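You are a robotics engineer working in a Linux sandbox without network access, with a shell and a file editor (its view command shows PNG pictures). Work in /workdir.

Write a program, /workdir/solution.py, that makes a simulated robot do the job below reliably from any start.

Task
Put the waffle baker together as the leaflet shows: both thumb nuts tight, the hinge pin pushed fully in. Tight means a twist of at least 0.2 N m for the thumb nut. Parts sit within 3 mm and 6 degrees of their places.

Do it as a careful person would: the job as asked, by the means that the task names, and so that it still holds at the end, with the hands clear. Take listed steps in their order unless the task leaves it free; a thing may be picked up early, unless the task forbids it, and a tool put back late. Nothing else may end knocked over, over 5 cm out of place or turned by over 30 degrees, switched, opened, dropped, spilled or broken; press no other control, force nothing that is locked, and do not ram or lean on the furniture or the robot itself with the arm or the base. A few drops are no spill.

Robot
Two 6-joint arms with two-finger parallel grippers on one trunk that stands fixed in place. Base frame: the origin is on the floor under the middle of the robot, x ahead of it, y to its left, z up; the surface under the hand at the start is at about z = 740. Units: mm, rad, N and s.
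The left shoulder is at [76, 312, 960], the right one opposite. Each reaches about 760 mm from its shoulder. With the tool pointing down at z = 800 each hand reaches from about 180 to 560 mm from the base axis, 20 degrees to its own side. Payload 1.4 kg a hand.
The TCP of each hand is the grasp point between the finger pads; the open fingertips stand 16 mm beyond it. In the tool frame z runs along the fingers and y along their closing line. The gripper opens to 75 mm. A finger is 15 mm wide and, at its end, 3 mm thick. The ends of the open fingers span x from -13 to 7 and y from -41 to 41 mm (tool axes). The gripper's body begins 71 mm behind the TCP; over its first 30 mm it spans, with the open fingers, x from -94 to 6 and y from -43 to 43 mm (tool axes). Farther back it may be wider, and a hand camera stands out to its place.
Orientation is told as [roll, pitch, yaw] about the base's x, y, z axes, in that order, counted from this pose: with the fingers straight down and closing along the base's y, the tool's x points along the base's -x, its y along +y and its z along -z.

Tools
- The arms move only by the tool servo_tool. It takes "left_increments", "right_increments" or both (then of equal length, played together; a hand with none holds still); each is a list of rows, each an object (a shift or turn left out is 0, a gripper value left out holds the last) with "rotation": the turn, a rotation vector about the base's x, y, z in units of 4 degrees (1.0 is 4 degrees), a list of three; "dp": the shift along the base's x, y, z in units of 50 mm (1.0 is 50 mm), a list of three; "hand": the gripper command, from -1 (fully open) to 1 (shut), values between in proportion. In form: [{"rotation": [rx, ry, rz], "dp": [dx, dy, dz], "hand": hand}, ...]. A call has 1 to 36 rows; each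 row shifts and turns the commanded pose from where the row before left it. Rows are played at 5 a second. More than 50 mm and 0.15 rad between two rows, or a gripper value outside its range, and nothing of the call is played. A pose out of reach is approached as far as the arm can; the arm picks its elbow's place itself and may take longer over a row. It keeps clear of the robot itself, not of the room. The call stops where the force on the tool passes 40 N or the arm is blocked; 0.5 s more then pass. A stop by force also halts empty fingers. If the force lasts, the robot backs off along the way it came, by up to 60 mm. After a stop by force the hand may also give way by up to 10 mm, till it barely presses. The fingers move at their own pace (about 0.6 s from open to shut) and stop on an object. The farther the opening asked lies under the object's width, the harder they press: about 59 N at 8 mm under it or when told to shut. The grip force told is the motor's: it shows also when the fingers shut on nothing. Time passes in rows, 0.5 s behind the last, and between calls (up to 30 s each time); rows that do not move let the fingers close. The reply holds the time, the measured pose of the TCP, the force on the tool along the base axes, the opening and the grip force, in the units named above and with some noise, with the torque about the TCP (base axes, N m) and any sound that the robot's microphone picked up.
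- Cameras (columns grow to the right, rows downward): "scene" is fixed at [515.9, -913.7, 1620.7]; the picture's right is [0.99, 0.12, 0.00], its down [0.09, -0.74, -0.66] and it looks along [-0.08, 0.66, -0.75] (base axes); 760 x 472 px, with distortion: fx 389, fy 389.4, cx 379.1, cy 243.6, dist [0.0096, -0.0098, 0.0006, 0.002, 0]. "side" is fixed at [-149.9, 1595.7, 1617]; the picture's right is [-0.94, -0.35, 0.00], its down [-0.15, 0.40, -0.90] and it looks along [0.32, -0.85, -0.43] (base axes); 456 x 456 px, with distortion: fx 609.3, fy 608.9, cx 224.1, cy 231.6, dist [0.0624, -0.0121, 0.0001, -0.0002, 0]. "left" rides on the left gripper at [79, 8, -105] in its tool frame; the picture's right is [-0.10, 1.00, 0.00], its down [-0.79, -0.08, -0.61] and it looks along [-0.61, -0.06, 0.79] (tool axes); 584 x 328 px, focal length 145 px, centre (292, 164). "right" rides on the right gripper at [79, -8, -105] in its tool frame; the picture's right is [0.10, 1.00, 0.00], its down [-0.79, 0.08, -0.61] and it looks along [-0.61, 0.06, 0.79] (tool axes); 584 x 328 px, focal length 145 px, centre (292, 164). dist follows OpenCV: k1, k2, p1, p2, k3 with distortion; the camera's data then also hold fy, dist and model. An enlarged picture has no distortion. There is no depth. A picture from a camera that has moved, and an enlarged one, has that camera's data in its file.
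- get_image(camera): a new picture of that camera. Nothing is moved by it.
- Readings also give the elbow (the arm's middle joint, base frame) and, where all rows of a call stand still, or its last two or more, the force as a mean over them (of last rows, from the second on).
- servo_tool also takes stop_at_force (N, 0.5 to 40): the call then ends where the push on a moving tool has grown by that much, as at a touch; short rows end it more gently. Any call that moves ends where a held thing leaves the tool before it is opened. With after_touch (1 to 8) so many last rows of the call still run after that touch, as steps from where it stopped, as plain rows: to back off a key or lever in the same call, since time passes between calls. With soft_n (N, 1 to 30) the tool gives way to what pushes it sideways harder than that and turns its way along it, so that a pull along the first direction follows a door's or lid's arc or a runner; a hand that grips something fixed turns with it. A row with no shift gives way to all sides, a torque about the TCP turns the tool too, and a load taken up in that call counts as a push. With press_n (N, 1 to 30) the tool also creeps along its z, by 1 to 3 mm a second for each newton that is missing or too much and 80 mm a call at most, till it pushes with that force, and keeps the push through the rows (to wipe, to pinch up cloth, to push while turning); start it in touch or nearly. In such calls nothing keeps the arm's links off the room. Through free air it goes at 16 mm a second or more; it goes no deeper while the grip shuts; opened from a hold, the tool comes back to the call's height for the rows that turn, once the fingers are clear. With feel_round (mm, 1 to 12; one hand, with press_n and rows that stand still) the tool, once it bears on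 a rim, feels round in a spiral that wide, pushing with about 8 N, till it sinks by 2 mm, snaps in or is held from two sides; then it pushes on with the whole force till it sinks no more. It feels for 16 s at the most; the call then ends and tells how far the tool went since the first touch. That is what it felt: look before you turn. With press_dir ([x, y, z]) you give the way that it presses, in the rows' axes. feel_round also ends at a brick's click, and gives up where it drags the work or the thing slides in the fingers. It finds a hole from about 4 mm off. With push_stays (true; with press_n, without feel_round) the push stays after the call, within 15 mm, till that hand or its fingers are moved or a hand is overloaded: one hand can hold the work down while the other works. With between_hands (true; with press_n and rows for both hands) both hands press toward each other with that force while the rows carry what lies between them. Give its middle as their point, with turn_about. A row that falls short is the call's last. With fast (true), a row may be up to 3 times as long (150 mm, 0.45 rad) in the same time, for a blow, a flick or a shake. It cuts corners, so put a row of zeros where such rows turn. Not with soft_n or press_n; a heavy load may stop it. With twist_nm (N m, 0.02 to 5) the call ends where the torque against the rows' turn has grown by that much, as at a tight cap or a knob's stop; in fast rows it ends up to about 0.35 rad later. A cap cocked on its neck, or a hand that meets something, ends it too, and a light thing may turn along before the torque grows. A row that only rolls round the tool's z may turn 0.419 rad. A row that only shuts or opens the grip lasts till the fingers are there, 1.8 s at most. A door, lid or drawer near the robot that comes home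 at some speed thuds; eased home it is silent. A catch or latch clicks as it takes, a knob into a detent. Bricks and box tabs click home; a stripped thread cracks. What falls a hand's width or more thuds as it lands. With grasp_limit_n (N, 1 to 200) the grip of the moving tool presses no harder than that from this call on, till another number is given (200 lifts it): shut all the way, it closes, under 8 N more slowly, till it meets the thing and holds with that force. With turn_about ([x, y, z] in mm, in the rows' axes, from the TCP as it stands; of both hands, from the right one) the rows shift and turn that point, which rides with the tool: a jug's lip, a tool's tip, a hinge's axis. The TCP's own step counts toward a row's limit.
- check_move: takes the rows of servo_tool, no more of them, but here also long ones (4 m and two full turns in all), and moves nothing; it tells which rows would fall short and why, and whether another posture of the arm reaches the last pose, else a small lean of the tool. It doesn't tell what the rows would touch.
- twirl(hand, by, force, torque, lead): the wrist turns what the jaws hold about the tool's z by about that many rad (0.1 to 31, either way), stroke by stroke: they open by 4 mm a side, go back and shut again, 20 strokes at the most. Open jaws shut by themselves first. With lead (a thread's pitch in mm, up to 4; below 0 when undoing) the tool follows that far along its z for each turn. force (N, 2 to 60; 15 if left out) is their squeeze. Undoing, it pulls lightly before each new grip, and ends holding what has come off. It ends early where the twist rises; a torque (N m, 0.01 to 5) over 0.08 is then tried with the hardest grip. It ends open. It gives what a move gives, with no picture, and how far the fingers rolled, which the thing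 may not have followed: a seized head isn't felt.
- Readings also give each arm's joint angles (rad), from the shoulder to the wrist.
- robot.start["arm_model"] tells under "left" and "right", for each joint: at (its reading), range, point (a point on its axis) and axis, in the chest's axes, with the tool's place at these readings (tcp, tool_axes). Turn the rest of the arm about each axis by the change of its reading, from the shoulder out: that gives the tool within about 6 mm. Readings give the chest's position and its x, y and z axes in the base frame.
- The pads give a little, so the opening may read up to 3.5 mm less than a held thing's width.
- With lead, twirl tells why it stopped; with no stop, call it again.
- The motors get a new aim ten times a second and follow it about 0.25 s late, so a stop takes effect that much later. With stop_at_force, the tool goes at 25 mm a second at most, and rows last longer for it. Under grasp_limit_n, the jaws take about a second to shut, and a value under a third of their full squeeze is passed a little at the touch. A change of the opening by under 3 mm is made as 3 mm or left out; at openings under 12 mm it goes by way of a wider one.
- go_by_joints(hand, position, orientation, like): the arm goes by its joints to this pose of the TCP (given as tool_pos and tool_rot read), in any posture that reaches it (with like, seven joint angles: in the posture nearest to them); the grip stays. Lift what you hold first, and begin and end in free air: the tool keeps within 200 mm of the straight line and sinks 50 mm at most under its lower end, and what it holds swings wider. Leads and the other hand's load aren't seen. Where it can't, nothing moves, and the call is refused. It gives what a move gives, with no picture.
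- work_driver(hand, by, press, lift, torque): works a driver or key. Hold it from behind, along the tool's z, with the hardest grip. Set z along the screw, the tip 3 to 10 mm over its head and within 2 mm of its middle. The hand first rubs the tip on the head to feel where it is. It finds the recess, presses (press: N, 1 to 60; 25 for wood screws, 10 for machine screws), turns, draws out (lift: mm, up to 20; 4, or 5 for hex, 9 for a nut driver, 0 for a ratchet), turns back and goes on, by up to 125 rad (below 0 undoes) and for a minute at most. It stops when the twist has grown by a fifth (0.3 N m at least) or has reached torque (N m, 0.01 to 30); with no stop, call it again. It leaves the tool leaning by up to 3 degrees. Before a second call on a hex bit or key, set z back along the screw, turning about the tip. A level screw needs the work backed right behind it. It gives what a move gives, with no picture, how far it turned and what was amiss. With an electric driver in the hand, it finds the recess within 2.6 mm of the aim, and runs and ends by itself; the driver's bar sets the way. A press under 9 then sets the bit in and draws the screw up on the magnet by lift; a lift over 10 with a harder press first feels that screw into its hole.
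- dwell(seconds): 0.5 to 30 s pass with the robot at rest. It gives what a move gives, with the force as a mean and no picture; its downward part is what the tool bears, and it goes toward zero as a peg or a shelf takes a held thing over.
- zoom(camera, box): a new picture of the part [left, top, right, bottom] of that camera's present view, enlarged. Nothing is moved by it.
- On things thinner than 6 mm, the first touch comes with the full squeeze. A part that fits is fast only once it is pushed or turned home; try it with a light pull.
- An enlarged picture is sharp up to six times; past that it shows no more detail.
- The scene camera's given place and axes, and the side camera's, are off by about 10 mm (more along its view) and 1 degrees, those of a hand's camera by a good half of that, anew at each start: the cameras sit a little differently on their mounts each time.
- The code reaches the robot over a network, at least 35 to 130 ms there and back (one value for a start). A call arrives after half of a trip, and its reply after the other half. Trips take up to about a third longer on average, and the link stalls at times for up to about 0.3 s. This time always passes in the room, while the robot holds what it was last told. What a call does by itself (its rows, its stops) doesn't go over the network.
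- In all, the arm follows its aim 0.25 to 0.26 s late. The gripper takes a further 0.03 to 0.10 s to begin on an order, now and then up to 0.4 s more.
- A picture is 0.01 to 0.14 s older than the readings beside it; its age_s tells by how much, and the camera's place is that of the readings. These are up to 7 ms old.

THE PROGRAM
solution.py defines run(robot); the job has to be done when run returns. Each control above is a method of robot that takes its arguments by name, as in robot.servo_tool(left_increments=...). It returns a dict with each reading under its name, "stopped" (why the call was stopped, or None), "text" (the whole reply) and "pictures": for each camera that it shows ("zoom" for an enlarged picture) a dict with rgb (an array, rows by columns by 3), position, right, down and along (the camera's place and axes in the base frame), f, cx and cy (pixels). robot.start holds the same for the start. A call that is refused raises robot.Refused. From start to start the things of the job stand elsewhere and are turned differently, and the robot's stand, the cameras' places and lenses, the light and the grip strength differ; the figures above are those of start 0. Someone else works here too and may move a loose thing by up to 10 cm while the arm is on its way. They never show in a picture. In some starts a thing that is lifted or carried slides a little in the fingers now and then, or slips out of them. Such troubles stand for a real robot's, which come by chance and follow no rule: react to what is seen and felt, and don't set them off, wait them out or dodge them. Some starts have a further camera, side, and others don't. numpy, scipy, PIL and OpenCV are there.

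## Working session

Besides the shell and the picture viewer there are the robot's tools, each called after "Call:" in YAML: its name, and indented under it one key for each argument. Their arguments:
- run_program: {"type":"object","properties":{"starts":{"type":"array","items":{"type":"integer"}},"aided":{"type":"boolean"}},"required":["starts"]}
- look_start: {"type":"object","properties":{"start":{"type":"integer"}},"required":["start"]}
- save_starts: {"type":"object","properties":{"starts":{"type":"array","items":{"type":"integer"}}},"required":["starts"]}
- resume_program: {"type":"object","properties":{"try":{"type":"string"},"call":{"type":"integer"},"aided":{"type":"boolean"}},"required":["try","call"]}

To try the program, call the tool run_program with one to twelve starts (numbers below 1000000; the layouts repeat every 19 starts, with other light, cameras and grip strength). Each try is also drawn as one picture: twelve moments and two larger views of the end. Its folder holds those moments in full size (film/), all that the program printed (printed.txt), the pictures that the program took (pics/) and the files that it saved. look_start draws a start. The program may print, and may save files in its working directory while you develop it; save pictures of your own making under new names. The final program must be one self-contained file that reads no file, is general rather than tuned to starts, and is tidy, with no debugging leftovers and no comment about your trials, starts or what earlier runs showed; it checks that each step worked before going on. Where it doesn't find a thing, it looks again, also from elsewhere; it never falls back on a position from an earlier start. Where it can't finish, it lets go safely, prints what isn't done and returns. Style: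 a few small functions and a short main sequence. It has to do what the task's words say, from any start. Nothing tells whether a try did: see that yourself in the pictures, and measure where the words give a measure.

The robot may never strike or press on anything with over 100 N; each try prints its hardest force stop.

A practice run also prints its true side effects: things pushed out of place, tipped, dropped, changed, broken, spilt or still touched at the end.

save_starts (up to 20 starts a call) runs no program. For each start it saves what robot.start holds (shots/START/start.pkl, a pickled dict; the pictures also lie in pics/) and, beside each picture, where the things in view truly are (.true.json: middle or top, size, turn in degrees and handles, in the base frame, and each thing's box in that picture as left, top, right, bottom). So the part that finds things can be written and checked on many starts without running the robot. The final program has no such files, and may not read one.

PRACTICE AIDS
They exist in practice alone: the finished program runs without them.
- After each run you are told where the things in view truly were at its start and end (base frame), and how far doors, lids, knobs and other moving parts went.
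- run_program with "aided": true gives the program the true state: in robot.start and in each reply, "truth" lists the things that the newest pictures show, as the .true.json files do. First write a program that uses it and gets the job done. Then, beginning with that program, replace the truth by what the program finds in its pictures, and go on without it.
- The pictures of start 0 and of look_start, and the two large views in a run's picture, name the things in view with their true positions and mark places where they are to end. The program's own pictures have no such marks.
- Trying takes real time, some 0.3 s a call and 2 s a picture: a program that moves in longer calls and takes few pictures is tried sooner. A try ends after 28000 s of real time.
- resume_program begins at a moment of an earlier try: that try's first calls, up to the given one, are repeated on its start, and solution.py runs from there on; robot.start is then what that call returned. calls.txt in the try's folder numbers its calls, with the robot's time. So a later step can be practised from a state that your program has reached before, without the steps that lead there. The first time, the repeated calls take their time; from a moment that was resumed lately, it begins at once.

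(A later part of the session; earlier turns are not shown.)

```bash
cd /workdir && cat src/00_geometry.py src/10_kinematics.py src/40_belief.py src/50_arm.py
```

```text
"""Assembles the waffle baker: drip ring, grid, two thumb nuts, lid, hinge pin.

Edge models of the parts are fitted to enlarged pictures from the hand cameras. One Kalman filter holds the
poses of the parts and the errors of the arms, so every look also calibrates the arm that took it.
Poses are 4 x 4 matrices; lengths are in mm, and angles in rad unless they are called degrees.
"""
import itertools

import cv2
import numpy as np
from scipy.spatial.distance import cdist
from scipy.spatial.transform import Rotation

inv, norm = np.linalg.inv, np.linalg.norm
X, Y, Z = np.eye(3)
DEG = np.pi / 180
TABLE = 740.0


class Trouble(Exception):
    """A step has not worked."""


# ---------------------------------------------------------------- poses

def unit(v):
    return v / np.maximum(norm(v, axis=-1, keepdims=True), 1e-9)


def pose(rot=np.eye(3), at=(0, 0, 0)):
    T = np.eye(4)
    T[:3, :3], T[:3, 3] = rot, at
    return T


def shift(x=0.0, y=0.0, z=0.0):
    return pose(at=(x, y, z))


def turn(axis, angle, about=(0, 0, 0)):
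    rot = cv2.Rodrigues(np.asarray(axis, float) * angle)[0]
    return pose(rot, about - rot @ about)


def spins(step, axis=Z):
    return np.array([turn(axis, degrees * DEG) for degrees in range(0, 360, step)])


def apply(T, points):
    return np.asarray(points, float) @ T[:3, :3].T + T[:3, 3]


def exp(twist):
    return pose(cv2.Rodrigues(np.asarray(twist[3:], float))[0], twist[:3])


def log(T):
    return np.r_[T[:3, 3], Rotation.from_matrix(T[:3, :3]).as_rotvec()]


def gap(start, end):
    """The shift and the turn, in the room's axes, that lead from one pose to another."""
    return np.r_[end[:3, 3] - start[:3, 3], Rotation.from_matrix(end[:3, :3] @ start[:3, :3].T).as_rotvec()]


def moved(T, step):
    return pose(exp(step)[:3, :3] @ T[:3, :3], T[:3, 3] + step[:3])


def heading(T):
    return np.arctan2(T[1, 0], T[0, 0])


def around(points, margin):
    return (np.reshape(points, (-1, 1, 3)) + margin * np.r_[np.eye(3), -np.eye(3)]).reshape(-1, 3)


DOWN = turn(Y, np.pi)


# ---------------------------------------------------------------- kinematics
# A posture is: swing, shoulder, elbow, wrist pitch, wrist side, roll. All zero is arm straight up, tool down from it.

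UPPER, FORE, WRIST = 264.0, np.hypot(245, 60), 74.0
FORE_BEND = np.arctan2(245, 60)
TCP_OFFSET = np.array([44.0, 0, 166.3])
JOINT_LOW = np.array([-2.5, -1.53, 0.3, -1.53, -1.53, -2.05])
JOINT_HIGH = np.array([2.5, 2.05, 2.7, 1.53, 1.53, 2.05])
JOINT_AXES = np.array([Z, Y, Y, Y, X, Z])


def joint_frames(root, posture):
    """The frames of the six joints and, last, of the TCP."""
    swing, shoulder, elbow, pitch, side, roll = posture
    frames = [pose(at=root) @ turn(Z, swing)]
    frames.append(frames[-1] @ shift(20) @ turn(Y, shoulder))
    frames.append(frames[-1] @ shift(z=UPPER) @ turn(Y, elbow))
    frames.append(frames[-1] @ shift(z=FORE) @ turn(Y, pitch - np.pi / 2 - FORE_BEND))
    frames.append(frames[-1] @ shift(z=-WRIST) @ turn(X, side))
    frames.append(frames[-1] @ turn(Z, roll))
    return frames + [frames[-1] @ DOWN @ shift(*TCP_OFFSET)]


def postures(root, poses, least_bend=-np.inf):
    """The posture for each pose of the TCP. Where that is out of reach, the elbow's bend sinks below zero if it may."""
    rot = poses[..., :3, :3]
    centre = poses[..., :3, 3] - rot @ TCP_OFFSET - root
    swing = np.arctan2(centre[..., 1], centre[..., 0])
    out = np.stack([np.cos(swing), np.sin(swing), 0 * swing], -1)
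    across = np.cross(Z, out)
    along, (x_across, y_across, z_across) = rot[..., 2], np.einsum('...i,...ij->j...', across, rot)
    lean = np.arctan2((along * out).sum(-1), -along[..., 2])
    r = (centre * out).sum(-1) - 20 - WRIST * np.sin(lean)
    z = centre[..., 2] + WRIST * np.cos(lean)
    cosine = (r * r + z * z - UPPER ** 2 - FORE ** 2) / (2 * UPPER * FORE)
    elbow = np.maximum(np.arccos(np.clip(cosine, -1, 1)) - np.maximum(cosine - 1, 0), least_bend)
    shoulder = np.arctan2(r, z) - np.arctan2(FORE * np.sin(elbow), UPPER + FORE * np.cos(elbow))
    pitch = np.pi / 2 + FORE_BEND - lean - shoulder - elbow
    side = np.arcsin(np.clip(z_across, -1, 1))
    return np.stack([swing, shoulder, elbow, pitch, side, np.arctan2(-x_across, y_across)], -1)


def joint_room(posture):
    """How far a posture is from the nearest joint limit."""
    return np.minimum(posture - JOINT_LOW, JOINT_HIGH - posture).min(-1)



# ---------------------------------------------------------------- what is known

SEEN = 0.27  # the quality of a fit from which on it is believed


def doubt(mm, degrees):
    return np.r_[np.broadcast_to(mm, 3), np.broadcast_to(degrees, 3) * DEG]


class Belief:
    """A Kalman filter over the errors of the arms and the poses of the parts."""

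    def __init__(self):
        self.mean, self.cov = np.zeros(0), np.zeros((0, 0))

    def add(self, sigma):
        self.mean, self.cov = np.pad(self.mean, (0, 6)), np.pad(self.cov, (0, 6))
        slots = slice(len(self.mean) - 6, len(self.mean))
        self.fade(slots, 0, sigma)
        return slots

    def fade(self, slots, kept, sigma, ways=np.eye(6)):
        self.mean[slots] *= kept
        self.cov[slots] *= kept
        self.cov[:, slots] *= kept
        self.cov[slots, slots] += ways.T * np.square(sigma) @ ways

    def slopes(self, predict):
        back, rows = inv(predict()), []
        for i in range(len(self.mean)):
            self.mean[i] += 1e-5
            change = back @ predict()
            self.mean[i] -= 1e-5
            rows.append(change[(0, 1, 2, 2, 0, 1), (3, 3, 3, 1, 2, 0)] / 1e-5)
        return np.transpose(rows)

    def spread(self, predict):
        slopes = self.slopes(predict)
        return slopes @ self.cov @ slopes.T

    def learn(self, predict, place, left, spread):
        """Takes in that a predicted pose has turned out to be this place, with only so much left of its spread."""
        slopes, before = self.slopes(predict), self.mean.copy()
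        gain = self.cov @ slopes.T @ inv(spread)
        for _ in range(3):
            self.mean[:] = before + gain @ (log(inv(predict()) @ place) + slopes @ (self.mean - before))
        self.cov -= gain @ (spread - left) @ gain.T
        self.cov = (self.cov + self.cov.T) / 2


class Part:
    """A thing on the table, or one that goes with its holder: an arm, or the baker's base once it is mounted."""

    def __init__(self, belief, name, shape):
        self.belief, self.name, self.shape = belief, name, shape
        self.slots = belief.add(np.ones(6))
        self.matters = np.arange(6) != {'ring': 5, 'nut': 5, 'pin': 3}.get(name)  # all but a round part's spin
        self.anchor, self.holder, self.route, self.mishaps = None, None, None, 0

    @property
    def known(self):
        return self.anchor is not None

    @property
    def held(self):
        return isinstance(self.holder, Arm)

    @property
    def pose(self):
        own = self.anchor @ exp(self.belief.mean[self.slots])
        return self.holder.pose @ own if self.holder else own

    def expect(self, place, sigma, holder=None):
        """Starts afresh from a guess."""
        self.anchor, self.holder = inv(holder.pose) @ place if holder else place, holder
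        self.loosen(sigma, kept=0)

    def loosen(self, sigma, kept=1):
        """The part may have shifted and turned by this much, z being upright. A held one turns between the fingertips."""
        ways = np.kron(np.eye(2), (turn(Z, -heading(self.pose)) @ self.pose)[:3, :3])
        ways[3:, :3] = self.held * np.cross(inv(self.anchor)[:3, 3], ways[3:, 3:])
        self.belief.fade(self.slots, kept, sigma, ways * self.matters)

    def frame(self, margin):
        return around(apply(self.pose, self.shape.edges[:, :3]), margin)


# ---------------------------------------------------------------- an arm and its camera

JOINT_ERROR = np.array([1.5, 1.5, 1.5, 2.5, 2.5, 2.5]) * DEG
JOINT_DRIFT = np.array([0.15, 0.2, 0.2, 0.3, 0.3, 0.3]) * DEG
EMPTY = 0.8  # shut fingers that hold nothing read less than this


def camera_pose(picture):
    left, _, right = np.linalg.svd(np.c_[picture['right'], picture['down'], picture['along']])
    return pose(left @ right, picture['position'])


class Arm:
    """Moves are asked for in true poses; reading and aim are in the motors' terms, which are some degrees off."""

    def __init__(self, robot, belief, side):
        self.robot, self.belief, self.side = robot, belief, side
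        self.sign = 1 if side == 'left' else -1
        self.root = robot.start['chest position'] + np.array([60.0, 300 * self.sign, 0])
        self.offsets, self.drift, self.lens = (belief.add(s) for s in (JOINT_ERROR, JOINT_DRIFT, doubt(5, 0.6)))
        self.read(robot.start)
        self.aim, self.other, self.reply, self.stops = self.reading, None, None, 0
        self.mount = inv(self.reading) @ camera_pose(robot.start['pictures'][side])
        self.wide = robot.start['pictures'][side]

    def read(self, reply):
        angles, at = reply[self.side + '_tool_rot'], reply[self.side + '_tool_pos']
        self.reading = pose(Rotation.from_euler('xyz', angles).as_matrix(), at) @ DOWN
        self.posture = postures(self.root, self.reading)
        self.width, self.force = reply[self.side + '_width'], np.array(reply[self.side + '_wrist_force'])
        self.torque = np.array(reply[self.side + '_torque'])

    @property
    def errors(self):
        return self.belief.mean[self.offsets] + self.belief.mean[self.drift]

    @property
    def pose(self):
        return joint_frames(self.root, self.posture + self.errors)[-1]

    @property
    def commanded(self):
        return joint_frames(self.root, postures(self.root, self.aim) + self.errors)[-1]

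    @property
    def camera(self):
        return self.pose @ self.mount @ exp(self.belief.mean[self.lens])

    def snap(self, points, masked=True):
        """An enlarged picture that frames these points."""
        size = np.array(self.wide['rgb'].shape[1::-1], float)
        seen = apply(inv(self.camera), points)
        pixels = np.clip(seen[:, :2] / np.maximum(seen[:, 2:], 1) * self.wide['f'] + size / 2, 0, size)
        half = size / 2 * np.clip((np.ptp(pixels, axis=0) / size).max(), 1 / 6, 0.99)
        middle = np.clip((pixels.min(0) + pixels.max(0)) / 2, half + 0.01, size - half - 0.01)
        picture = self.robot.zoom(camera=self.side, box=np.r_[middle - half, middle + half].tolist())['pictures']['zoom']
        self.reading = camera_pose(picture) @ inv(self.mount)
        self.posture = postures(self.root, self.reading)
        return View(picture, [(inv(self.camera) @ arm.pose, arm.width, arm is self) for arm in (self, self.other) if masked])

    def unsettle(self, amount):
        """The changing part of the joints' error is forgotten as the posture changes, and any move adds backlash."""
        self.belief.fade(self.drift, np.exp(-amount), JOINT_DRIFT * np.sqrt(1.15 - np.exp(-2 * amount)))

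    def posture_for(self, tool):
        """What the joints read when the tool is truly there, or as near as they allow."""
        low, high = JOINT_LOW + 0.02, JOINT_HIGH - 0.02
        return np.clip(postures(self.root, tool, low[2] + self.errors[2]) - self.errors, low, high)

    def sweep(self, start, end, fineness=1):
        """The poses of the tool on the way from one posture to another."""
        count = int(np.ceil(fineness * norm((end - start) * [16, 9, 9, 7, 7, 8])))
        return np.array([joint_frames(self.root, posture + self.errors)[-1] for posture in np.linspace(start, end, count + 1)])

    def rows(self, path, width=None):
        """The rows that lead through these poses, or that stand still for the fingers where a width is given instead."""
        rows = []
        for tool in path:
            if np.isscalar(tool):
                rows += [{'hand': 1 - 2 * tool / 75}, {}]
                continue
            aim = joint_frames(self.root, self.posture_for(tool))[-1]
            step, self.aim = gap(self.aim, aim), aim
            count = int(max(norm(step[:3]) / 45, norm(step[3:]) / 0.145)) + 1
            rows += [{'dp': (step[:3] / count / 50).tolist(), 'rotation': (step[3:] / count / (4 * DEG)).tolist()}] * count
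        if width is not None:
            rows[0] = dict(rows[0], hand=1 - 2 * width / 75)
        return rows

    def play(self, path, width=None, **options):
        """Like all moves, it tells whether it was cut short."""
        rows = self.rows(path, width)
        for first in range(0, len(rows), 36):
            self.reply = self.robot.servo_tool(**{self.side + '_increments': rows[first:first + 36]}, **options)
            before = self.posture
            self.read(self.reply)
            self.unsettle(norm(self.posture - before) / 2)
            if self.reply['stopped'] or 'short by' in self.reply['text']:
                self.aim, self.stops = self.reading, self.stops + 1
                return True
        self.stops = 0
        return False

    def grip(self, width, **options):
        self.play([width], **options)

    def glide(self, *targets, pace=12, **options):
        """Straight moves from the present aim, at this many mm a row."""
        path = []
        for start, end in zip((self.commanded, *targets), targets):
            way = gap(start, end)
            count = int(max(norm(way[:3]), 250 * norm(way[3:])) / pace) + 1
            path += [moved(start, way * (i + 1) / count) for i in range(count)]
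        return self.play(path, **options)

    def nudge(self, step, **options):
        return self.glide(moved(self.commanded, step), **options)

    def settle(self, target, within=0.8):
        """Goes to a pose in free air, and makes up for what the soft joints leave."""
        for gain in (1, 0.7, 0.7):
            left = gap(self.pose, target)
            if max(norm(left[:3]), 100 * norm(left[3:])) > within and self.nudge(gain * left):
                raise Trouble(f'the {self.side} hand was stopped')
```

```bash
cd /workdir && cat src/60_looking.py src/70_planning.py src/75_finding.py src/80_routes.py
```

```text
# ---------------------------------------------------------------- looking for the parts

SMALL = ('nut', 'pin')
# A nut stands upright or, after a fall, leans on its boss and its rim, lies on its side or stands on its head.
LIES = {'nut': [shift(), shift(-8, 0, 6.2) @ turn(Y, 51 * DEG), shift(-12, 0, 13.1) @ turn(Y, 90 * DEG),
                shift(z=19) @ turn(Z, 210 * DEG) @ DOWN],
        'pin': [shift(z=9.6) @ turn(Y, 5.3 * DEG)]}


def rests(part, step, tumbled):
    """The poses in which a part can lie on the table under the origin, turned in steps of so many degrees."""
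    return np.concatenate([shift(z=TABLE) @ spins(step if part.matters[5] or abs(lie[2, 2]) < 0.9 else 360) @ lie
                           for lie in LIES.get(part.name, [shift()])[:4 if tumbled else 1]])


def slide(view, camera, part, places, reach):
    """Slides the part over the table round each of the places. Gives where it matches best for each, the best first."""
    step, blur = (2.5, 1.5) if part.name in SMALL else (4, 3)
    shifts, found = np.array(list(itertools.product(*[np.arange(-reach, reach + 1, step)] * 2, [0]))), []
    for place in places:
        guess, own = inv(camera) @ place, shifts @ place[:3, :3]
        points, normals = view.edges(part.shape, guess)
        if view.shows(part.shape, guess) > 0.6:
            some = slice(None, None, len(points) // 160 + 1)
            merit = view.agreement(guess, points[some], normals[some], np.c_[own, 0 * own], blur)
            merit = merit + 0.6 * view.contrast(part.shape, guess, own)
            found.append((merit.max(), shift(*shifts[merit.argmax()]) @ place))
    return [place for _, place in sorted(found, key=lambda entry: -entry[0])]


def distinct(places, count):
    kept, lever = [], (40, 0, 40)
    for place in places:
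        if len(kept) < count and all(norm(apply(place, lever) - apply(other, lever)) > 20 for other in kept):
            kept.append(place)
    return kept


def candidate(view, camera, part, cells, others):
    """The best match for the part in these cells of the table: its quality and the pose."""
    tumbled, found = part.name == 'nut' and part.mishaps > 0, [(0, shift())]
    coarse = rests(part, {'nut': 45, 'pin': 60, 'board': 90}.get(part.name, 360), tumbled)
    peaks = slide(view, camera, part, [shift(*cell) @ rest for cell in cells for rest in coarse], 30)
    for other in others:
        back = inv(other.pose)
        peaks = [peak for peak in peaks
                 if not other.shape.hides(apply(back, [[*peak[:2, 3], TABLE + 12]]), (back @ camera)[:3, 3], skin=-2)]
    places = [part.pose] if part.known else []
    for peak in distinct([shift(*peak[:2, 3]) for peak in peaks], 4):
        places += distinct(slide(view, camera, part, peak @ rests(part, 6, tumbled), 20), 8 if tumbled else 2)
    for place in places:
        quality, seen, _ = fit(view, part.shape, inv(camera) @ place, np.diag(doubt((6, 6, 9), 4) ** 2))
        whole = view.shows(part.shape, seen) > (0.95 if part.name in SMALL else 0.6)
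        taken = any(other.name == part.name and norm(gap(other.pose, place)[:2]) < 23 for other in others)
        by_edge = part.name == 'pin' and others[0].shape.distance(apply(inv(others[0].pose), place[:3, 3])) < 18
        if whole and not taken and view.contrast(part.shape, seen, np.zeros((1, 3))) > 0.15:
            found.append((quality - 0.07 * by_edge, pose((camera @ seen)[:3, :3], place[:3, 3])))
    # A nut that hides its boss has fewer edges to match, and so has to match them better.
    return max(found, key=lambda entry: entry[0] - 0.11 * tumbled * max(entry[1][2, 2], 0))


class Bench:
    """The robot's arms and the parts, as far as they are known."""

    def __init__(self, robot):
        self.robot, self.belief = robot, Belief()
        self.left, self.right = self.arms = [Arm(robot, self.belief, side) for side in ('left', 'right')]
        self.left.other, self.right.other = self.right, self.left
        shapes = [('base', base_shape()), ('board', board_shape()), ('ring', ring_shape()), ('grid', grid_shape()),
                  ('lid', lid_shape()), ('pin', pin_shape()), ('nut', nut_shape()), ('nut', nut_shape())]
        self.parts = [Part(self.belief, *entry) for entry in shapes]
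        self.base, self.board, self.ring, self.grid, self.lid, self.pin, *self.nuts = self.parts
        self.fingers = Part(self.belief, 'fingers', None)

    def others(self, *parts):
        return [part for part in self.parts if part.known and part not in parts]

    def nearest_arm(self, point):
        return self.left if point[1] > 0 else self.right

    def load(self, arm):
        return next((part for part in self.others() if part.holder is arm), None)

    def baker(self, *but):
        """The base and what is mounted on it."""
        return [part for part in self.others(*but) if self.base in (part, part.holder)]


def observe(bench, arm, view, part):
    """Fits a part in a picture, near where it is thought to be, and learns from it. Tells whether it is there."""
    def in_camera():
        return inv(arm.camera) @ part.pose

    def attempt():
        spread = bench.belief.spread(in_camera) + view.bias(part.shape, in_camera(), others)
        return *fit(view, part.shape, in_camera(), spread, others), spread

    others = [(other.shape, inv(arm.camera) @ other.pose) for other in bench.others(part)]
    found, cov = attempt(), bench.belief.cov.copy()
    if part in bench.others(bench.base) and part.holder in (None, arm):
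        part.loosen(doubt(4, 10) if part.held else doubt((8, 8, 1), (1, 1, 6)))
        slid = attempt()
        if slid[0] > max(found[0], SEEN) + 0.05:
            found = slid
        else:
            bench.belief.cov = cov
    if found[0] > SEEN:
        bench.belief.learn(in_camera, *found[1:])
    return found[0] > SEEN


def look(bench, arm, *parts, at=None):
    """One picture of these parts, or of these points. Gives the parts that were seen."""
    view = arm.snap(np.concatenate([part.frame(12) for part in parts]) if at is None else at)
    parts = sorted(parts, key=lambda part: (part.held, -len(view.edges(part.shape, inv(arm.camera) @ part.pose)[0])))
    return [part for part in parts if observe(bench, arm, view, part)]


def calibrate(bench, arm):
    """The outline of the fingers tells where the camera sits on the hand."""
    bench.fingers.expect(arm.pose, doubt(0.7, 0.7), arm)
    for width in (75, 35):
        arm.grip(width)
        bench.fingers.shape = finger_shape(arm.width)
        view = arm.snap(around(apply(arm.pose, bench.fingers.shape.edges[:, :3]), 4), masked=False)
        observe(bench, arm, view, bench.fingers)


# ---------------------------------------------------------------- moving through free air

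def hand_spheres(width):
    """Points with radii that cover the fingers, the gripper's body, the wrist and the camera."""
    rows = [np.linspace([*corners[a], 0], [*corners[b], 0], 6) for corners in fingers(width)
            for a, b in ((0, 1), (1, 2), (3, 4), (4, 5), (3, 6), (0, 9), (5, 8), (4, 9))]
    rows += [np.linspace([x, -36, -79, 9], [x, 36, -79, 9], 5) for x in (-1, -30, -58, -87)]
    rows += [np.linspace([-44, 0, -115, 36], [-44, 0, -230, 45], 4), np.linspace([10, 0, -125, 12], [88, 0, -116, 24], 4)]
    return np.concatenate(rows)


def arm_spheres(arm, tool, hand=hand_spheres(40)):
    """The hand and the forearm, in the room."""
    elbow, wrist = (frame[:3, 3] for frame in joint_frames(arm.root, arm.posture_for(tool))[2:4])
    return np.r_[np.c_[apply(tool, hand[:, :3]), hand[:, 3]], np.linspace([*elbow, 70], [*wrist, 60], 5)]


def part_spheres(part, place=np.eye(4)):
    edges = part.shape.edges[::len(part.shape.edges) // 80 + 1]
    return np.c_[apply(place, edges[:, :3]), abs(edges[:, 9])]


def body_shape():
    """The slab that the arms stand on."""
    shape = Shape()
    shape.box((-80, -455, 805), (178, 455, 885))
    for y in (-300, 300):
        shape.rod((60, y, 885), 140, 65)
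    return shape


def clearance(bench, places, spheres, skip=None):
    """For each pose of the spheres, how far they stay from things, and how far above the table."""
    points = spheres[:, :3] @ np.swapaxes(places[..., :3, :3], -1, -2) + places[..., None, :3, 3]
    free = body_shape().distance(points)
    for part in bench.others(skip):
        if not part.held:
            own = apply(inv(part.pose), points)
            near = (abs(own) < abs(part.shape.edges[:, :3]).max(0) + 60).all(-1)
            free[near] = np.minimum(free[near], part.shape.distance(own[near]))
    if bench.base.known:
        x, y, z = np.moveaxis(apply(inv(bench.base.pose), points), -1, 0)
        from_leaflet = np.max([0.82 * (134 - x) + 0.57 * z, abs(y) - 320, abs(z - 155) - 120], 0)
        free = np.minimum(free, from_leaflet)
    return (free - spheres[:, 3]).min(-1), (points[..., 2] - spheres[:, 3]).min(-1) - TABLE


def travel(bench, arm, target, width=None):
    """Up, across as low as is safe, and down to a pose in free air."""
    start, load, spheres, lowest = arm.pose, bench.load(arm), hand_spheres(max(arm.width, width or 0)), 65
    if np.min(clearance(bench, target[None], spheres, load)) < -4:
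        raise Trouble(f'there is no room for the {arm.side} hand')
    if load:
        spheres, lowest = np.r_[spheres, part_spheres(load, inv(start) @ load.pose)], 15 if load.name in SMALL else 110
    for height in min(start[2, 3], target[2, 3]) + np.arange(0, 260, 10):
        ends = [arm.posture_for(shift(z=max(height - end[2, 3], 0)) @ end) for end in (start, target)]
        free, above = clearance(bench, arm.sweep(*ends, fineness=2), spheres)
        if free.min() > 22 and above.min() > lowest:
            break
    sag = postures(arm.root, arm.aim) - arm.posture
    stops = sag + [arm.posture_for(start), *ends, arm.posture_for(target)]
    if arm.glide(*np.concatenate([arm.sweep(a, b)[1:] for a, b in zip(stops, stops[1:])]), pace=34, width=width):
        raise Trouble(f'the {arm.side} hand was stopped on its way')


def park(bench, arm):
    home = shift(300, 430 * arm.sign, 1000) @ turn(Z, 0.5 * arm.sign) @ turn(Y, -0.2) @ DOWN
    if norm(gap(arm.pose, home)[:3]) > 40:
        travel(bench, arm, home)


def vantage(bench, arm, points, distance, swerve=0, lean=0, busy=()):
    """A pose from which the camera sees the points beside the fingers, as nearly as asked as there is room for.

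    It keeps clear of the other arm, also when that goes on to the busy poses.
    """
    spot, hand = np.mean(points, 0), hand_spheres(40)
    facing = np.arctan2(*(spot - arm.root)[1::-1]) + swerve * DEG
    choices = np.array(list(itertools.product((0, -20, 20, -40, 40), range(-30, 70, 5), (distance, distance + 60))))
    tools = np.array([shift(*spot) @ turn(Z, facing + aside * DEG) @ turn(Y, -degrees * DEG) @ DOWN
                      @ shift(0.2 * far - 79, 0, 105 - far) for aside, degrees, far in choices])
    other = np.concatenate([arm_spheres(arm.other, tool) for tool in (arm.other.pose, *busy)])
    apart = np.array([(cdist(own[:, :3], other[:, :3]) - own[:, 3:] - other[:, 3]).min()
                      for own in (arm_spheres(arm, tool) for tool in tools)])
    ease = np.min([joint_room(postures(arm.root, tools)) / 0.2, clearance(bench, tools, hand)[0] / 25, apart / 55], 0)
    eyes = (tools @ arm.mount)[:, :3, 3]
    solids = [(body_shape(), shift()), *((part.shape, inv(part.pose)) for part in bench.baker() if part.name not in SMALL)]
    hidden = sum(np.any([shape.hides(apply(back, eyes), apply(back, point), skin=-3) for shape, back in solids], 0)
                 for point in points)
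    return tools[(np.minimum(ease, 1) - 0.1 * hidden - abs(choices - [0, lean, distance]) @ [0.002, 0.001, 0.001]).argmax()]


# ---------------------------------------------------------------- finding the parts

SPOTS = np.array([(x, side * y, TABLE) for side in (1, -1) for x, y in (
    (530, 60), (500, 260), (520, 500), (320, 500), (330, 300), (330, 90), (640, 200), (640, 420), (430, 620),
    (180, 70), (180, 230), (180, 390), (190, 560))])


def lay(bench, part, place):
    """Notes that a part lies about there on the table. A small one may lie on the board, or against it."""
    axis, board = 2 if part.name == 'nut' else 0, bench.board
    rest = max(rests(part, 2, True), key=lambda rest: rest[:, axis] @ place[:, axis])
    part.expect(shift(*gap(rest, place)[:2]) @ rest, doubt((8, 8, 0.3), (0.2, 0.2, 5)))
    if part.name in SMALL and not (board.known and board.shape.distance(apply(inv(board.pose), part.frame(0))).min() > 12):
        part.loosen(doubt((0, 0, 6), (0, 12 * (part is bench.pin), 0)))


def face(bench, arm, spot, distance, swerve):
    park(bench, arm.other)
    travel(bench, arm, vantage(bench, arm, spot + hoop(20, 0, 4), distance, swerve), width=0)


def spot_parts(bench, parts, spot, swerve, distance, reach):
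    """Looks at the table round a spot, and notes which of the parts lie there."""
    arm = bench.nearest_arm(spot)
    face(bench, arm, spot, distance, swerve)
    cells = spot + np.array(list(itertools.product(*[np.arange(-300, 301, 60)] * 2, [0])))
    cells = cells[norm(cells - spot, axis=1) < reach + 30]
    view = arm.snap(spot + np.r_[hoop(reach * (1.4 if bench.base in parts else 0.8), 0), hoop(35, 35)])
    for part in bench.others(*parts):
        if not part.holder and part.name not in SMALL and view.shows(part.shape, inv(arm.camera) @ part.pose) > 0.4:
            observe(bench, arm, view, part)
    for part in parts:
        quality, place = candidate(view, arm.camera, part, cells[:, :2], bench.others(part))
        if not part.known or norm(gap(part.pose, place)[:3]) > 0.1:
            lay(bench, part, place)
        if quality < (0.28 if part.name in SMALL else 0.33) or not observe(bench, arm, view, part):
            part.anchor = None


def confirm(bench, part, swerve):
    """Looks again from nearer, straight at the place where the part has just been seen."""
    distance, reach = {'base': (440, 200), 'nut': (200, 55), 'pin': (230, 105)}.get(part.name, (360, 160))
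    spot_parts(bench, [part], np.r_[part.pose[:2, 3], TABLE], swerve, distance, reach)


def survey(bench, parts, first):
    """Looks over the table from a first spot outward, and then again from other sides, until the parts are found."""
    first = np.r_[first[:2], TABLE]
    for swerve, spot in itertools.product((0, -30), sorted([first, *SPOTS], key=lambda spot: norm(spot - first))):
        missing = [part for part in parts if not part.known]
        if missing:
            spot_parts(bench, missing, spot, swerve, *(440, 200) if spot[0] > 310 else (230, 140))
        for part in missing:
            if part.known:
                confirm(bench, part, swerve + 25)


def find_all(bench):
    survey(bench, [bench.base], (540, 10))
    if not bench.base.known:
        raise Trouble('the base is nowhere to be seen')
    survey(bench, [bench.lid, bench.grid], apply(bench.base.pose, (-50, -360, 0)))
    survey(bench, [bench.ring, bench.board, *bench.nuts, bench.pin], apply(bench.base.pose, (-80, 350, 0)))
    bench.nuts.sort(key=lambda nut: -nut.pose[1, 3] if nut.known else 0)
    say('FOUND', [p.name for p in bench.parts if p.known])


def look_again(bench, part, sigma):
    """Looks for a part that may have shifted, ever more widely and from three sides. Tells whether it is there."""
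    first = bench.nearest_arm(part.pose[:3, 3])
    for arm, swerve, wider in ((first, 0, 0.3), (first, 25, 1), (first.other, 0, 1)):
        face(bench, arm, part.pose[:3, 3], 240 if part.name in SMALL else 400, swerve)
        part.loosen(wider * sigma)
        if part in look(bench, arm, *bench.baker(part) * (part is not bench.base), part, at=part.frame(20 + wider * sigma[0])):
            return True
    return False


# ---------------------------------------------------------------- choosing grasps and places

PAD = np.array([(x, 0, z) for x in range(-60, 8) for z in range(-20, 17) if z < 23.5 + 1.1 * x and z < 15.3 + 0.11 * x]
               + [(-13, 0, 16)])


def pinch(lean, depth):
    """The tool, closing along y and leaning toward x, with the origin between its pads and its tips this far below."""
    tool = turn(Y, -lean * DEG) @ DOWN
    pad = apply(tool, PAD)
    level = pad[:, 2].min() + depth
    return shift(-pad[abs(pad[:, 2] - level) < 1.5, 0].mean(), 0, -level) @ tool


class Grasps:
    """Ways to hold a part: poses of the tool in its frame, how thick it is there, and how wide to open."""

    def __init__(self, places, leans, depth, thickness, opening):
        pinches = [pinch(lean, depth) for lean in leans]
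        self.tools = np.array([place @ tool for place in places for tool in pinches])
        self.costs = np.tile([((lean - 10) / 60) ** 2 + max(lean - 42, 0) / 10 for lean in leans], len(places))
        self.thickness, self.opening = thickness, opening


class Seat:
    """Where a part belongs on the base, and how it gets there.

    It comes in along `way`, is guided over the last `depth` mm, and must have its `marks` in line within `play` by then.
    It is turned to and fro by `wiggle` as it goes in, and may be let go with `slack` mm of the way left.
    """

    def __init__(self, goals, way, depth, marks, play, wiggle=0, slack=1.5):
        self.goals, self.way, self.depth, self.marks = goals, way, depth, marks
        self.play, self.wiggle, self.slack = play, wiggle, slack

    def before(self, distance):
        return shift(*-distance * self.way)


GRASPS = {
    'ring': [Grasps([spin @ shift(0, 85.5, 13) @ flip for spin in spins(15) for flip in spins(180)], range(0, 51, 10), 8.5, 3, 20)],
    'grid': [Grasps([spin @ shift(x, 0, 13) for spin in spins(90) for x in (-19, 14)], range(0, 51, 10), 3, 3.4, 7.5)],
    'lid': [Grasps(shift(6, 0, 54) @ spins(180), range(-10, 61, 5), 10, 18.5, 40)],
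    'nut': [Grasps(spins(15) @ shift(z=13), range(-40, 51, 5), 8, 26, 42),
            Grasps([shift(z=12) @ over @ flip for over in spins(90, Y)[1:] for flip in spins(180)], range(-40, 51, 10), 4.5, 26, 42)],
    'pin': [Grasps(shift(-3) @ spins(180), range(-40, 51, 5), 6.5, 17, 29),
            Grasps([shift(-1) @ turn(X, roll * DEG) @ flip for roll in (-30, -20, -10, 10, 20, 30) for flip in spins(180)],
                   range(-20, 31, 10), 5, 17, 26),
            Grasps(shift(26) @ spins(180), range(-10, 31, 10), 4.5, 7, 17)],
}
RING_SEAT = Seat(shift(z=22) @ spins(15), unit(0.06 * X - Z), 68, np.array([0 * Z, 40 * Z]), 2.5)
GRID_SEAT = Seat(shift(z=50) @ spins(180), -Z, 24, STUDS * [1, 1, 0], 0.9)
NUT_SEATS = [Seat(shift(0, y, 66) @ spins(15), -Z, 8, np.zeros((1, 3)), 0.6, wiggle=20 * DEG) for y in STUDS[:, 1]]
LID_SEAT = Seat(shift(z=63) @ spins(360), -Z, 21, np.array([0 * Z, 30 * Z, [100, 0, 15]]), 1.1)
PIN_SEAT = Seat(shift(*HINGE - 11 * Y) @ turn(Z, np.pi / 2) @ spins(5, X), Y, 56, np.array([0 * X, PIN_TIP]), 1.3, slack=35)


def strain(bench, arm, tools, part, width):
    """A cost for each pose of the tool: it grows near the joints' limits and near things, and is infinite beyond."""
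    room = joint_room(postures(arm.root, tools) - arm.errors)
    cost = np.interp(room, [0.03, 0.12, 0.3, 1], [2, 0.6, 0.1, 0], left=np.inf)
    batches = np.array_split(tools[cost < np.inf], np.sum(cost < np.inf) // 3000 + 1)
    free, above = np.hstack([clearance(bench, batch, hand_spheres(width), part) for batch in batches])
    cost[cost < np.inf] += (np.interp(free, [-4, 1, 4, 12], [6, 2, 0.3, 0], left=np.inf)
                            + np.interp(above, [-4, 1], [2, 0], left=np.inf))
    return cost


def free_places(bench, part):
    """Poses on the table where the part can be put down for a new grasp, and a cost for each."""
    step = 50 if part.name in SMALL else 70
    spots = [part.pose[:2, 3], *itertools.product(range(270, 560, step), range(-420, 421, step))]
    places = np.concatenate([shift(*spot) @ rests(part, 30, part.pose[2, 2] < 0.7) for spot in spots])
    cost = np.interp(clearance(bench, places, part_spheres(part), part)[0], [12, 50], [0.3, 0], left=np.inf)
    cost += sum(norm(places[:, :3, 3] - end.pose[:3, 3], axis=1) for end in (part, bench.base)) / 3000
    best = np.argsort(cost)[:min(np.sum(cost < np.inf), 800)]
    return places[best], cost[best]


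class Route:
    """The cheapest way to bring a part to its seat, with up to two stops on the table to change hands or grasp."""

    def __init__(self, bench, part, seat):
        self.bench, self.part, self.seat = bench, part, seat
        self.stops, stop_costs = free_places(bench, part)
        holds = list(itertools.product(bench.arms, GRASPS[part.name]))
        here, at_stops, at_seat = (np.hstack(costs) for costs in zip(*(
            (self.lying(arm, grasps.tools, grasps, part.pose[None])[0], self.lying(arm, grasps.tools, grasps, self.stops),
             self.seating(arm, grasps.tools, grasps).min(0)) for arm, grasps in holds)))
        holding = np.hstack([0.7 + grasps.costs for _, grasps in holds]) + 0.15 * part.mishaps * RANDOM.random(len(here))
        onward = holding + at_seat
        for _ in range(2):
            self.after_stops = stop_costs + (at_stops + onward).min(1)
            onward = holding + np.minimum(at_seat, (at_stops + self.after_stops[:, None]).min(0))
        if (here + onward).min() == np.inf:
            raise Trouble(f'the {part.name} is out of reach')
        choices = [(arm, grasps, tool) for arm, grasps in holds for tool in grasps.tools]
        self.arm, self.grasps, self.grasp = choices[(here + onward).argmin()]

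    def lying(self, arm, tools, grasps, places):
        tools = places[:, None] @ tools
        can_lift = joint_room(postures(arm.root, shift(z=50) @ tools) - arm.errors) > 0.03
        return np.where(can_lift, strain(self.bench, arm, tools, self.part, grasps.opening), np.inf)

    def seating(self, arm, tools, grasps):
        seat = self.seat
        places = [seat.before(seat.depth + 15) @ seat.goals, *(seat.goals @ turn(Z, a) for a in {seat.wiggle, -seat.wiggle})]
        return strain(self.bench, arm, (self.bench.base.pose @ places)[:, :, None] @ tools, self.part, grasps.thickness + 4).max(0)

    def next_place(self):
        """For the part as it now lies in the hand: its goal on the base, or None if it has to stop first, and the stop.

        A part that the hand cannot set down properly is let go just over the table.
        """
        hold = (inv(self.part.pose) @ self.arm.pose)[None]
        goals = self.seating(self.arm, hold, self.grasps)[:, 0]
        stops = self.lying(self.arm, hold, self.grasps, self.stops)[:, 0] + np.minimum(self.after_stops, 99)
        goal = self.seat.goals[goals.argmin()] if goals.min() < stops.min() else None
        if stops.min() < np.inf:
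            return goal, self.stops[stops.argmin()]
        upright = shift(z=30) @ turn(Y, -15 * DEG) @ DOWN
        spots = np.array([shift(*stop[:2, 3], TABLE) for stop in self.stops])
        return goal, spots[self.lying(self.arm, upright[None], self.grasps, spots).argmin()] @ upright @ inv(hold[0])
```

```bash
cd /workdir && cat dev/debug.py dev/full.py; cat lg.sh s.sh; ./lg.sh 031_start33 360 420 'OBS|FIT' | cut -c1-200 | head -70
```

```text
# ================================================================ development hooks (not in the final program)
import pickle, time, traceback, os
np.set_printoptions(precision=1, suppress=True, linewidth=200)
NAMES={'waffle baker base':'base','drip ring':'ring','waffle grid':'grid','waffle baker lid':'lid','hinge pin':'pin','thumb nut':'nut','small parts board':'board'}
MIDDLE=dict(base=(-16,0,44.5),ring=(0,0,10),grid=(0,0,9),lid=(16,0,30.5),pin=(28,0,0),nut=(0,0,9.5),fingers=(0,0,0),board=(0,0,8))
class DBG: fits=[]; n=0; truth=[]; q=0; t0=time.time(); clock=0; calls=0; bench=None; raw=[]
import re
LOG=open('log.txt','w')
def say(*a):
    t=' '.join(f'{x:.2f}' if isinstance(x,float) else str(x) for x in a);t=re.sub(r'-?0\.(?=[ \]])','0',re.sub(r' +',' ',t).replace('[ ','[')).replace(' ]',']');t=re.sub(r'(\d)\.(?=[ \]])',r'\1',t)
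    LOG.write(f'c{DBG.calls} {t}\n');LOG.flush()
_print=print
def print(*a): say('PRINT',*a);_print(*a)
class Spy:
    def __init__(s,r): s.r=r;s.start=r.start;s.Refused=r.Refused
    def __getattr__(s,k):
        def f(**kw):
            r=getattr(s.r,k)(**kw);DBG.calls+=1
            if k in('zoom','get_image'): DBG.truth=r.get('truth') or []
            DBG.clock=r.get('clock',DBG.clock)
            if r.get('stopped'): say('STOP',r['stopped'][:150])
            if 'short by' in r['text']: say('SHORT',[l for l in r['text'].split('\n') if 'short by' in l])
            if k=='servo_tool':
                for l in r['text'].split('\n'):
                    if l and not l.startswith(('left','right','chest','clock','stopped')): say('TEXT',l,[k for k in r if not k.startswith(('left','right','chest'))])
            return r
        return f
STATES={}
def keep():
    b=DBG.bench
    STATES[DBG.calls]=dict(mean=b.belief.mean.copy(),cov=b.belief.cov.copy(),parts=[(p.anchor,p.holder and (p.holder.side if p.held else 'base')) for p in b.parts],arms=[(a.aim,a.mount) for a in b.arms])
def restore(b,st):
    b.belief.mean[:]=st['mean'];b.belief.cov[:]=st['cov']
    for p,(a,h) in zip(b.parts,st['parts']): p.anchor=a;p.holder=h and getattr(b,h)
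    for a,v in zip(b.arms,st['arms']): a.aim,a.mount=v
_rows=Arm.rows
def rows(self,*a,**k): keep();return _rows(self,*a,**k)
Arm.rows=rows
_fit=fit
def fit(view,shape,guess,spread,others=()):
    r=_fit(view,shape,guess,spread,others);DBG.fits=DBG.fits[-1:]+[(r,guess,spread,others)];return r
_snap=Arm.snap
def snap(self,*a,**k):
    v=_snap(self,*a,**k);DBG.n+=1;v.no=DBG.n;v.im=np.ascontiguousarray(v.rgb[:,:,::-1]).copy();cv2.imwrite(f'o{v.no:03d}.jpg',v.im);return v
Arm.snap=snap
_View=View.__init__
def vinit(self,picture,hands): _View(self,picture,hands);self.args=({k:picture[k] for k in('rgb','f','cx','cy')},hands)
View.__init__=vinit
OBS=[]
def dots(view,shape,place,others,col):
    for p in view.pixels(apply(place,view.edges(shape,place,others)[0])): cv2.circle(view.im,tuple(np.round(p*16).astype(int)),16,col,-1,cv2.LINE_AA,4)
def e6(T): return np.r_[T[:3,3],Rotation.from_matrix(T[:3,:3]).as_euler('xyz',degrees=True)]
_observe=observe
def observe(bench,arm,view,part,*a,**k):
    DBG.fits=[];ok=_observe(bench,arm,view,part,*a,**k);wide=len(DBG.fits)>1 and DBG.fits[1][0][0]>max(DBG.fits[0][0][0],SEEN)+.05;(q,T,left),g,sp,oth=DBG.fits[int(wide)]
    OBS.append(dict(no=view.no,args=view.args,name=part.name,held=bool(part.holder),side=arm.side,q=q,T=T,g=g,sp=sp,cam=arm.camera,oth=[(p.name,w) for p,(_,w) in zip(bench.others(part),oth)]))
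    dots(view,part.shape,T,oth,((0,255,0) if not part.held else (255,255,0)) if ok else (0,0,255));cv2.imwrite(f'o{view.no:03d}.jpg',view.im)
    m=apply(part.pose,MIDDLE[part.name]);tr=[t for t in DBG.truth if NAMES.get(t['name'])==part.name];txt=''
    if tr:
        t=min(tr,key=lambda t:norm(t['centre']-m));txt=f"err {m-t['centre']} tilt {t['tilt']}"
    rel=inv(bench.base.pose)@part.pose if part.name not in('base','fingers') and bench.base.anchor is not None else part.pose
    say(f"o{view.no} {arm.side[0]} {part.name}{'*' if part.held else ''}{' WIDE' if wide else ''} q{q:.2f} n{len(view.edges(part.shape,T,oth)[0])} inn",log(inv(g)@T)*[1,1,1,57,57,57],'at',e6(rel),txt)
    return ok
_Bench=Bench.__init__
def binit(self,robot): _Bench(self,robot);DBG.bench=self
Bench.__init__=binit
def wrap(main):
    def run(robot):
        try: main(Spy(robot))
        except Exception: say(traceback.format_exc());_print('EXC',traceback.format_exc()[-150:])
        keep();pickle.dump(STATES,open('states.pkl','wb'));pickle.dump([dict(o,args=(dict(o['args'][0],rgb=None),o['args'][1])) for o in OBS],open('obs.pkl','wb'));say('cpu',round(time.process_time()),'real',round(time.time()-DBG.t0),'pics',DBG.n,'clock',DBG.clock)
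    return run

run=wrap(run)
#!/bin/sh
# lg.sh RUN FROM TO [exclude regex]
awk -v a=$2 -v b=$3 '{n=substr($1,2)+0} n>=a&&n<=b' /workdir/runs/$1/log.txt | grep -Ev " (TEXT|${4:-zzz})[ *]" | sed 's/ tilt / t/' | cut -c1-140
python3 /workdir/sum.py $1 | sed 's/the held thing left the tool/LEFT/g; s/<c[0-9]* the \(left\|right\) hand was stopped on its way.>//g; s/ (\(left\|right\) hand)//g; s/the force on the tool changed by as much as was asked/TOUCH/g; s/(the readings are from after the stop)//g'
c360 STOP stopped in row 12 (right hand): the torque grew by the amount asked; the commanded pose is now the measured one
c360 TURN 20 -0.32 True -75.13 24.50 [8 10 -12]
c361 o150 r grid q0.47 n80 inn [1.8 -0.9 0.5 0.2 -0.1 0.2] at [1.1 1.3 50.1 0 0 180] err [3.9 11.3 0.2] t0
c361 o150 r base q0.33 n32 inn [-0.2 -0.1 0 0 0.1 0] at [597.9 40.6 740.1 -0.2 0.2 8] err [4.2 10.6 0.7] t0
c361 o150 r ring q0.37 n28 inn [-0.3 -0.2 0.1 0.1 -0.1 0] at [-0.6 0.3 22.2 0.1 -0.1 -15] err [4.4 11 0.3] t0
c361 o150 r nut q0.55 n50 inn [1.3 0.3 -0.8 -0.3 0.4 0] at [-0.1 -100.2 59.8 0.2 0.8 -18.1] err [7.1 10.6 0.7] t0
c361 o150 r nut q0.00 n0 inn [0 0 0 0 0 0] at [0 100.4 60.3 0 0.3 -130.4] err [1 10.3 0.6] t0
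c363 STOP stopped in row 2 (right hand): the torque grew by the amount asked; the commanded pose is now the measured one
c363 TURN 21 -0.40 True -1.26 24.70 [-12 -20 -29]
c364 o151 r grid q0.37 n182 inn [-0.2 -1.4 0 0 0.3 0.1] at [1.1 1.4 50.1 0 0 180] err [3.8 11.3 0.2] t0
c364 o151 r base q0.44 n88 inn [-0.2 1.3 0.1 0.2 -0.1 0.1] at [597.8 40.7 740.1 -0.2 0.2 8] err [4 10.6 0.6] t0
c364 o151 r ring q0.40 n89 inn [0.1 -0.1 -0.1 0 0.2 0] at [-0.5 0.3 22.1 0.1 -0.1 -15] err [4.3 11 0.2] t0
c364 o151 r nut q0.24 n44 inn [-8.1 -5.8 -0.7 -0.5 -1.4 0] at [0.1 100.4 60.3 0 0.3 -130.4] err [1 10.4 0.6] t0
c364 o151 r nut q0.39 n46 inn [-0.2 2.4 -0.5 -1.7 0.2 0] at [-0.2 -100.2 59.6 0 0.8 -18.1] err [6.8 10.7 0.5] t0
c366 STOP stopped in row 3 (right hand): the torque grew by the amount asked; the commanded pose is now the measured one
c366 TURN 22 -0.59 True -11.65 24.50 [11 -2 -1]
c368 DONE right thumb nut
c368 ROUTE lid right [1.3 0 59.6 0 -50 0]
c370 o152 r lid q0.38 n130 inn [-1.8 1.6 -1.6 0.1 0 -0.6] at [-128.7 -224 -1.2 0.3 -0.2 -11.8] err [6.6 9.7 0.5] t0
c374 o153 r lid q0.38 n117 inn [0.9 -0.5 -0.6 -0.1 0.2 0.1] at [-128.1 -224.1 -1.2 0.3 -0.2 -11.7] err [7.2 9.7 0.5] t0
c377 DOWN [-0.5 -0.9 -1.1 -0.5 0 0.1] [0.9 0.1 1.7]
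c378 GRIP 19.90 [0.3 -1 -1 -0.3 0.1 0.1] [0.4 0.2 0.8]
c380 o154 r lid* q0.33 n97 inn [2.7 -0.8 -2.9 0.3 0.4 -1.6] at [-143.1 -227.2 8.1 -0.7 3.8 -13.1] err [9.8 7.4 -2.4] t3
c380 HELD 19.70 [-3.3 0 3 0 -0.3 1.8]
c382 o155 r lid* WIDE q0.42 n98 inn [-0.7 0.2 3 0.3 -1.5 -0.9] at [-0.6 1.5 104.3 0.6 -1.2 -0.4] err [5.6 10.1 4.2] t1
c384 o156 r grid q0.24 n52 inn [-3.3 -0.4 3.7 -0.1 0.6 -0.6] at [1.1 1.4 50.1 0 0 179.9] err [3.8 11.2 0.2] t0
c384 o156 r base q0.00 n14 inn [0 0 0 0 0 0] at [597.7 40.6 740.1 -0.2 0.2 8] err [4 10.5 0.7] t0
c384 o156 r ring q0.32 n16 inn [2.7 0.9 5 0.3 -0.5 -0.1] at [-0.5 0.2 22.1 0.1 -0.1 -15] err [4.4 10.8 0.3] t0
c384 o156 r nut q0.39 n59 inn [-2.3 0.7 0.5 0 -1.4 -0.2] at [-0.4 -100 59.5 0 0.6 -18.1] err [6.4 10.7 0.5] t0
c384 o156 r nut q0.24 n38 inn [2.1 0.8 0.2 0.6 -0.3 0] at [0.1 100.4 60.3 0 0.3 -130.4] err [1 10.2 0.7] t0
c385 o157 l grid q0.46 n353 inn [-0.6 1.3 0 0 0 -0.3] at [1.2 1.2 50.1 0 0 179.8] err [4.1 11 0.3] t0
c385 o157 l base q0.48 n99 inn [0.4 0.2 -0.4 0.1 0 0] at [597.9 40.4 740.1 -0.2 0.2 7.8] err [4.2 10.4 0.7] t0
c385 o157 l ring q0.48 n103 inn [-0.2 0 0.3 0 -0.1 0] at [-0.5 -0.1 22.2 0.1 -0.1 -15] err [4.5 10.4 0.3] t0
c385 o157 l nut q0.00 n0 inn [0 0 0 0 0 0] at [-0.4 -100.1 59.6 0 0.6 -18.1] err [6.4 10.4 0.5] t0
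c385 o157 l nut q0.38 n83 inn [0.4 1.1 -0.4 0.2 -0.4 0] at [0 100.2 60.3 0 0.3 -130.4] err [1.4 9.8 0.7] t0
c386 o158 r grid q0.35 n59 inn [-0.5 -0.3 -0.6 0.1 0 -0.2] at [1.2 1.1 50.1 0 0 179.8] err [4.2 10.9 0.3] t0
c386 o158 r base q0.31 n16 inn [-0.4 -0.4 0.1 0 0 0] at [598 40.4 740.1 -0.2 0.2 7.8] err [4.2 10.4 0.7] t0
c386 o158 r ring q0.40 n20 inn [-0.3 -0.3 0.3 0 0 0] at [-0.5 0.1 22.2 0.1 -0.1 -15] err [4.5 10.5 0.3] t0
c386 o158 r nut q0.42 n54 inn [0.6 -0.5 -0.1 -0.6 -1 -0.1] at [-0.3 -100.2 59.6 -0.1 0.5 -18.1] err [6.6 10.4 0.5] t0
c386 o158 r nut q0.33 n39 inn [3 -0.1 1.2 -0.2 -0.6 0] at [0.1 100 60.3 0 0.2 -130.4] err [1.6 9.8 0.6] t0
c386 o158 r lid* q0.42 n97 inn [-0.1 -0.1 0.1 0 0 0.1] at [-2.7 1 99.7 0.4 -0.6 0] err [4.1 9.5 0.5] t1
c387 o159 l grid q0.56 n235 inn [-0.3 0.8 -0.2 0 0 0] at [1.2 1.2 50.2 0 0 179.8] err [4.2 11 0.3] t0
c387 o159 l base q0.53 n45 inn [0 0.3 0 0 -0.1 0] at [597.9 40.5 740.1 -0.2 0.2 7.9] err [4.2 10.4 0.7] t0
c387 o159 l ring q0.00 n5 inn [0 0 0 0 0 0] at [-0.6 0.1 22.2 0.1 -0.1 -15] err [4.4 10.6 0.3] t0
c387 o159 l nut q0.00 n0 inn [0 0 0 0 0 0] at [-0.3 -100.2 59.6 -0.1 0.5 -18.1] err [6.6 10.4 0.6] t0
c387 o159 l nut q0.00 n0 inn [0 0 0 0 0 0] at [0.1 100 60.3 0 0.2 -130.4] err [1.6 9.8 0.6] t0
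c387 o159 l lid* q0.34 n201 inn [0.5 -0.1 -0.4 -0.1 0 0] at [-2.4 1 99.5 0.3 -0.6 0] err [4.3 9.5 0.3] t1
c387 INS 0 d 36.83 miss 2.85 pressed -9.64 [-0.8 1.2 -2.2]
c389 o160 r grid q0.34 n56 inn [-0.6 -0.3 0.5 -0.1 0.2 0] at [1.2 1.2 50.2 0 0 179.8] err [4.1 10.9 0.3] t0
c389 o160 r base q0.33 n18 inn [-0.3 0.1 -0.2 0.1 0 -0.1] at [597.9 40.3 740.1 -0.2 0.2 7.8] err [4.1 10.3 0.7] t0
c389 o160 r ring q0.44 n24 inn [-0.2 -0.3 0.4 0 0 0] at [-0.5 0 22.2 0.1 -0.1 -15] err [4.4 10.4 0.4] t0
c389 o160 r nut q0.42 n60 inn [-0.7 0 0.7 -0.5 -0.6 -0.2] at [-0.2 -100.3 59.7 -0.2 0.5 -18.1] err [6.5 10.2 0.6] t0
c389 o160 r nut q0.33 n44 inn [3.9 -0.7 1.5 -0.7 -1 0.1] at [0.1 99.9 60.2 0 0.1 -130.4] err [1.5 9.6 0.6] t0
c389 o160 r lid* q0.41 n97 inn [-0.3 0 0.1 0 0 0] at [-1.6 0.1 86.5 -0.2 0.1 0] err [4.4 9.9 0.1] t1
c390 o161 l grid q0.40 n157 inn [0 0.4 0 0 0 0] at [1.2 1.1 50.2 0 0 179.8] err [4.1 10.9 0.3] t0
c390 o161 l base q0.48 n50 inn [0 0.2 -0.1 0 -0.1 0] at [597.9 40.4 740.1 -0.2 0.2 7.8] err [4.1 10.4 0.7] t0
c390 o161 l ring q0.48 n19 inn [-0.1 0.1 0.1 0 0 0] at [-0.6 0 22.2 0.1 -0.1 -15] err [4.4 10.4 0.4] t0
c390 o161 l nut q0.00 n0 inn [0 0 0 0 0 0] at [-0.2 -100.3 59.7 -0.2 0.5 -18.1] err [6.5 10.3 0.6] t0
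c390 o161 l nut q0.60 n33 inn [-0.2 -0.2 0.2 0 0 -0.1] at [0.1 99.9 60.2 0 0.1 -130.4] err [1.5 9.7 0.6] t0
c390 o161 l lid* q0.38 n184 inn [0.6 -0.5 -0.7 0.1 0 -0.1] at [-1.5 0.1 86.2 -0.1 0.2 0] err [4.6 9.9 -0.3] t1
c390 INS 1 d 23.07 miss 1.45 pressed -12.38 [-3 -1.9 -4.5]
c392 o162 r grid q0.33 n57 inn [-0.3 -0.4 0 -0.1 0.1 0] at [1.2 1.1 50.2 0 0 179.8] err [4 10.8 0.3] t0
c392 o162 r base q0.35 n18 inn [-0.4 0 -0.2 0 0 0] at [597.8 40.3 740.1 -0.2 0.2 7.8] err [4 10.3 0.7] t0
c392 o162 r ring q0.45 n24 inn [-0.1 -0.3 0.5 0 0 0] at [-0.5 -0.1 22.2 0.1 -0.1 -15] err [4.3 10.2 0.4] t0
c392 o162 r nut q0.42 n61 inn [-0.2 -0.1 0.4 -0.3 -0.6 -0.1] at [-0.1 -100.3 59.7 -0.2 0.4 -18.1] err [6.5 10.1 0.7] t0
c392 o162 r nut q0.35 n46 inn [-0.4 -0.3 -0.3 -0.4 -0.6 0.2] at [0.1 99.9 60.2 0 0.1 -130.4] err [1.5 9.5 0.6] t0
c392 o162 r lid* q0.40 n97 inn [-0.3 0 0.2 0 0 0.1] at [-0.3 0 85.3 -0.1 0.2 0] err [4.6 9.9 -0.2] t1
c393 o163 l grid q0.38 n149 inn [0 0.3 0 0 0 0] at [1.3 1.1 50.2 0 0 179.8] err [4.1 10.7 0.3] t0
c393 o163 l base q0.47 n47 inn [0 0.2 0 0 0 0] at [597.8 40.3 740.1 -0.2 0.1 7.8] err [4 10.3 0.7] t0
c393 o163 l ring q0.48 n22 inn [0 0 0 0 0 0] at [-0.5 -0.1 22.3 0.1 -0.1 -15] err [4.3 10.2 0.4] t0
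```

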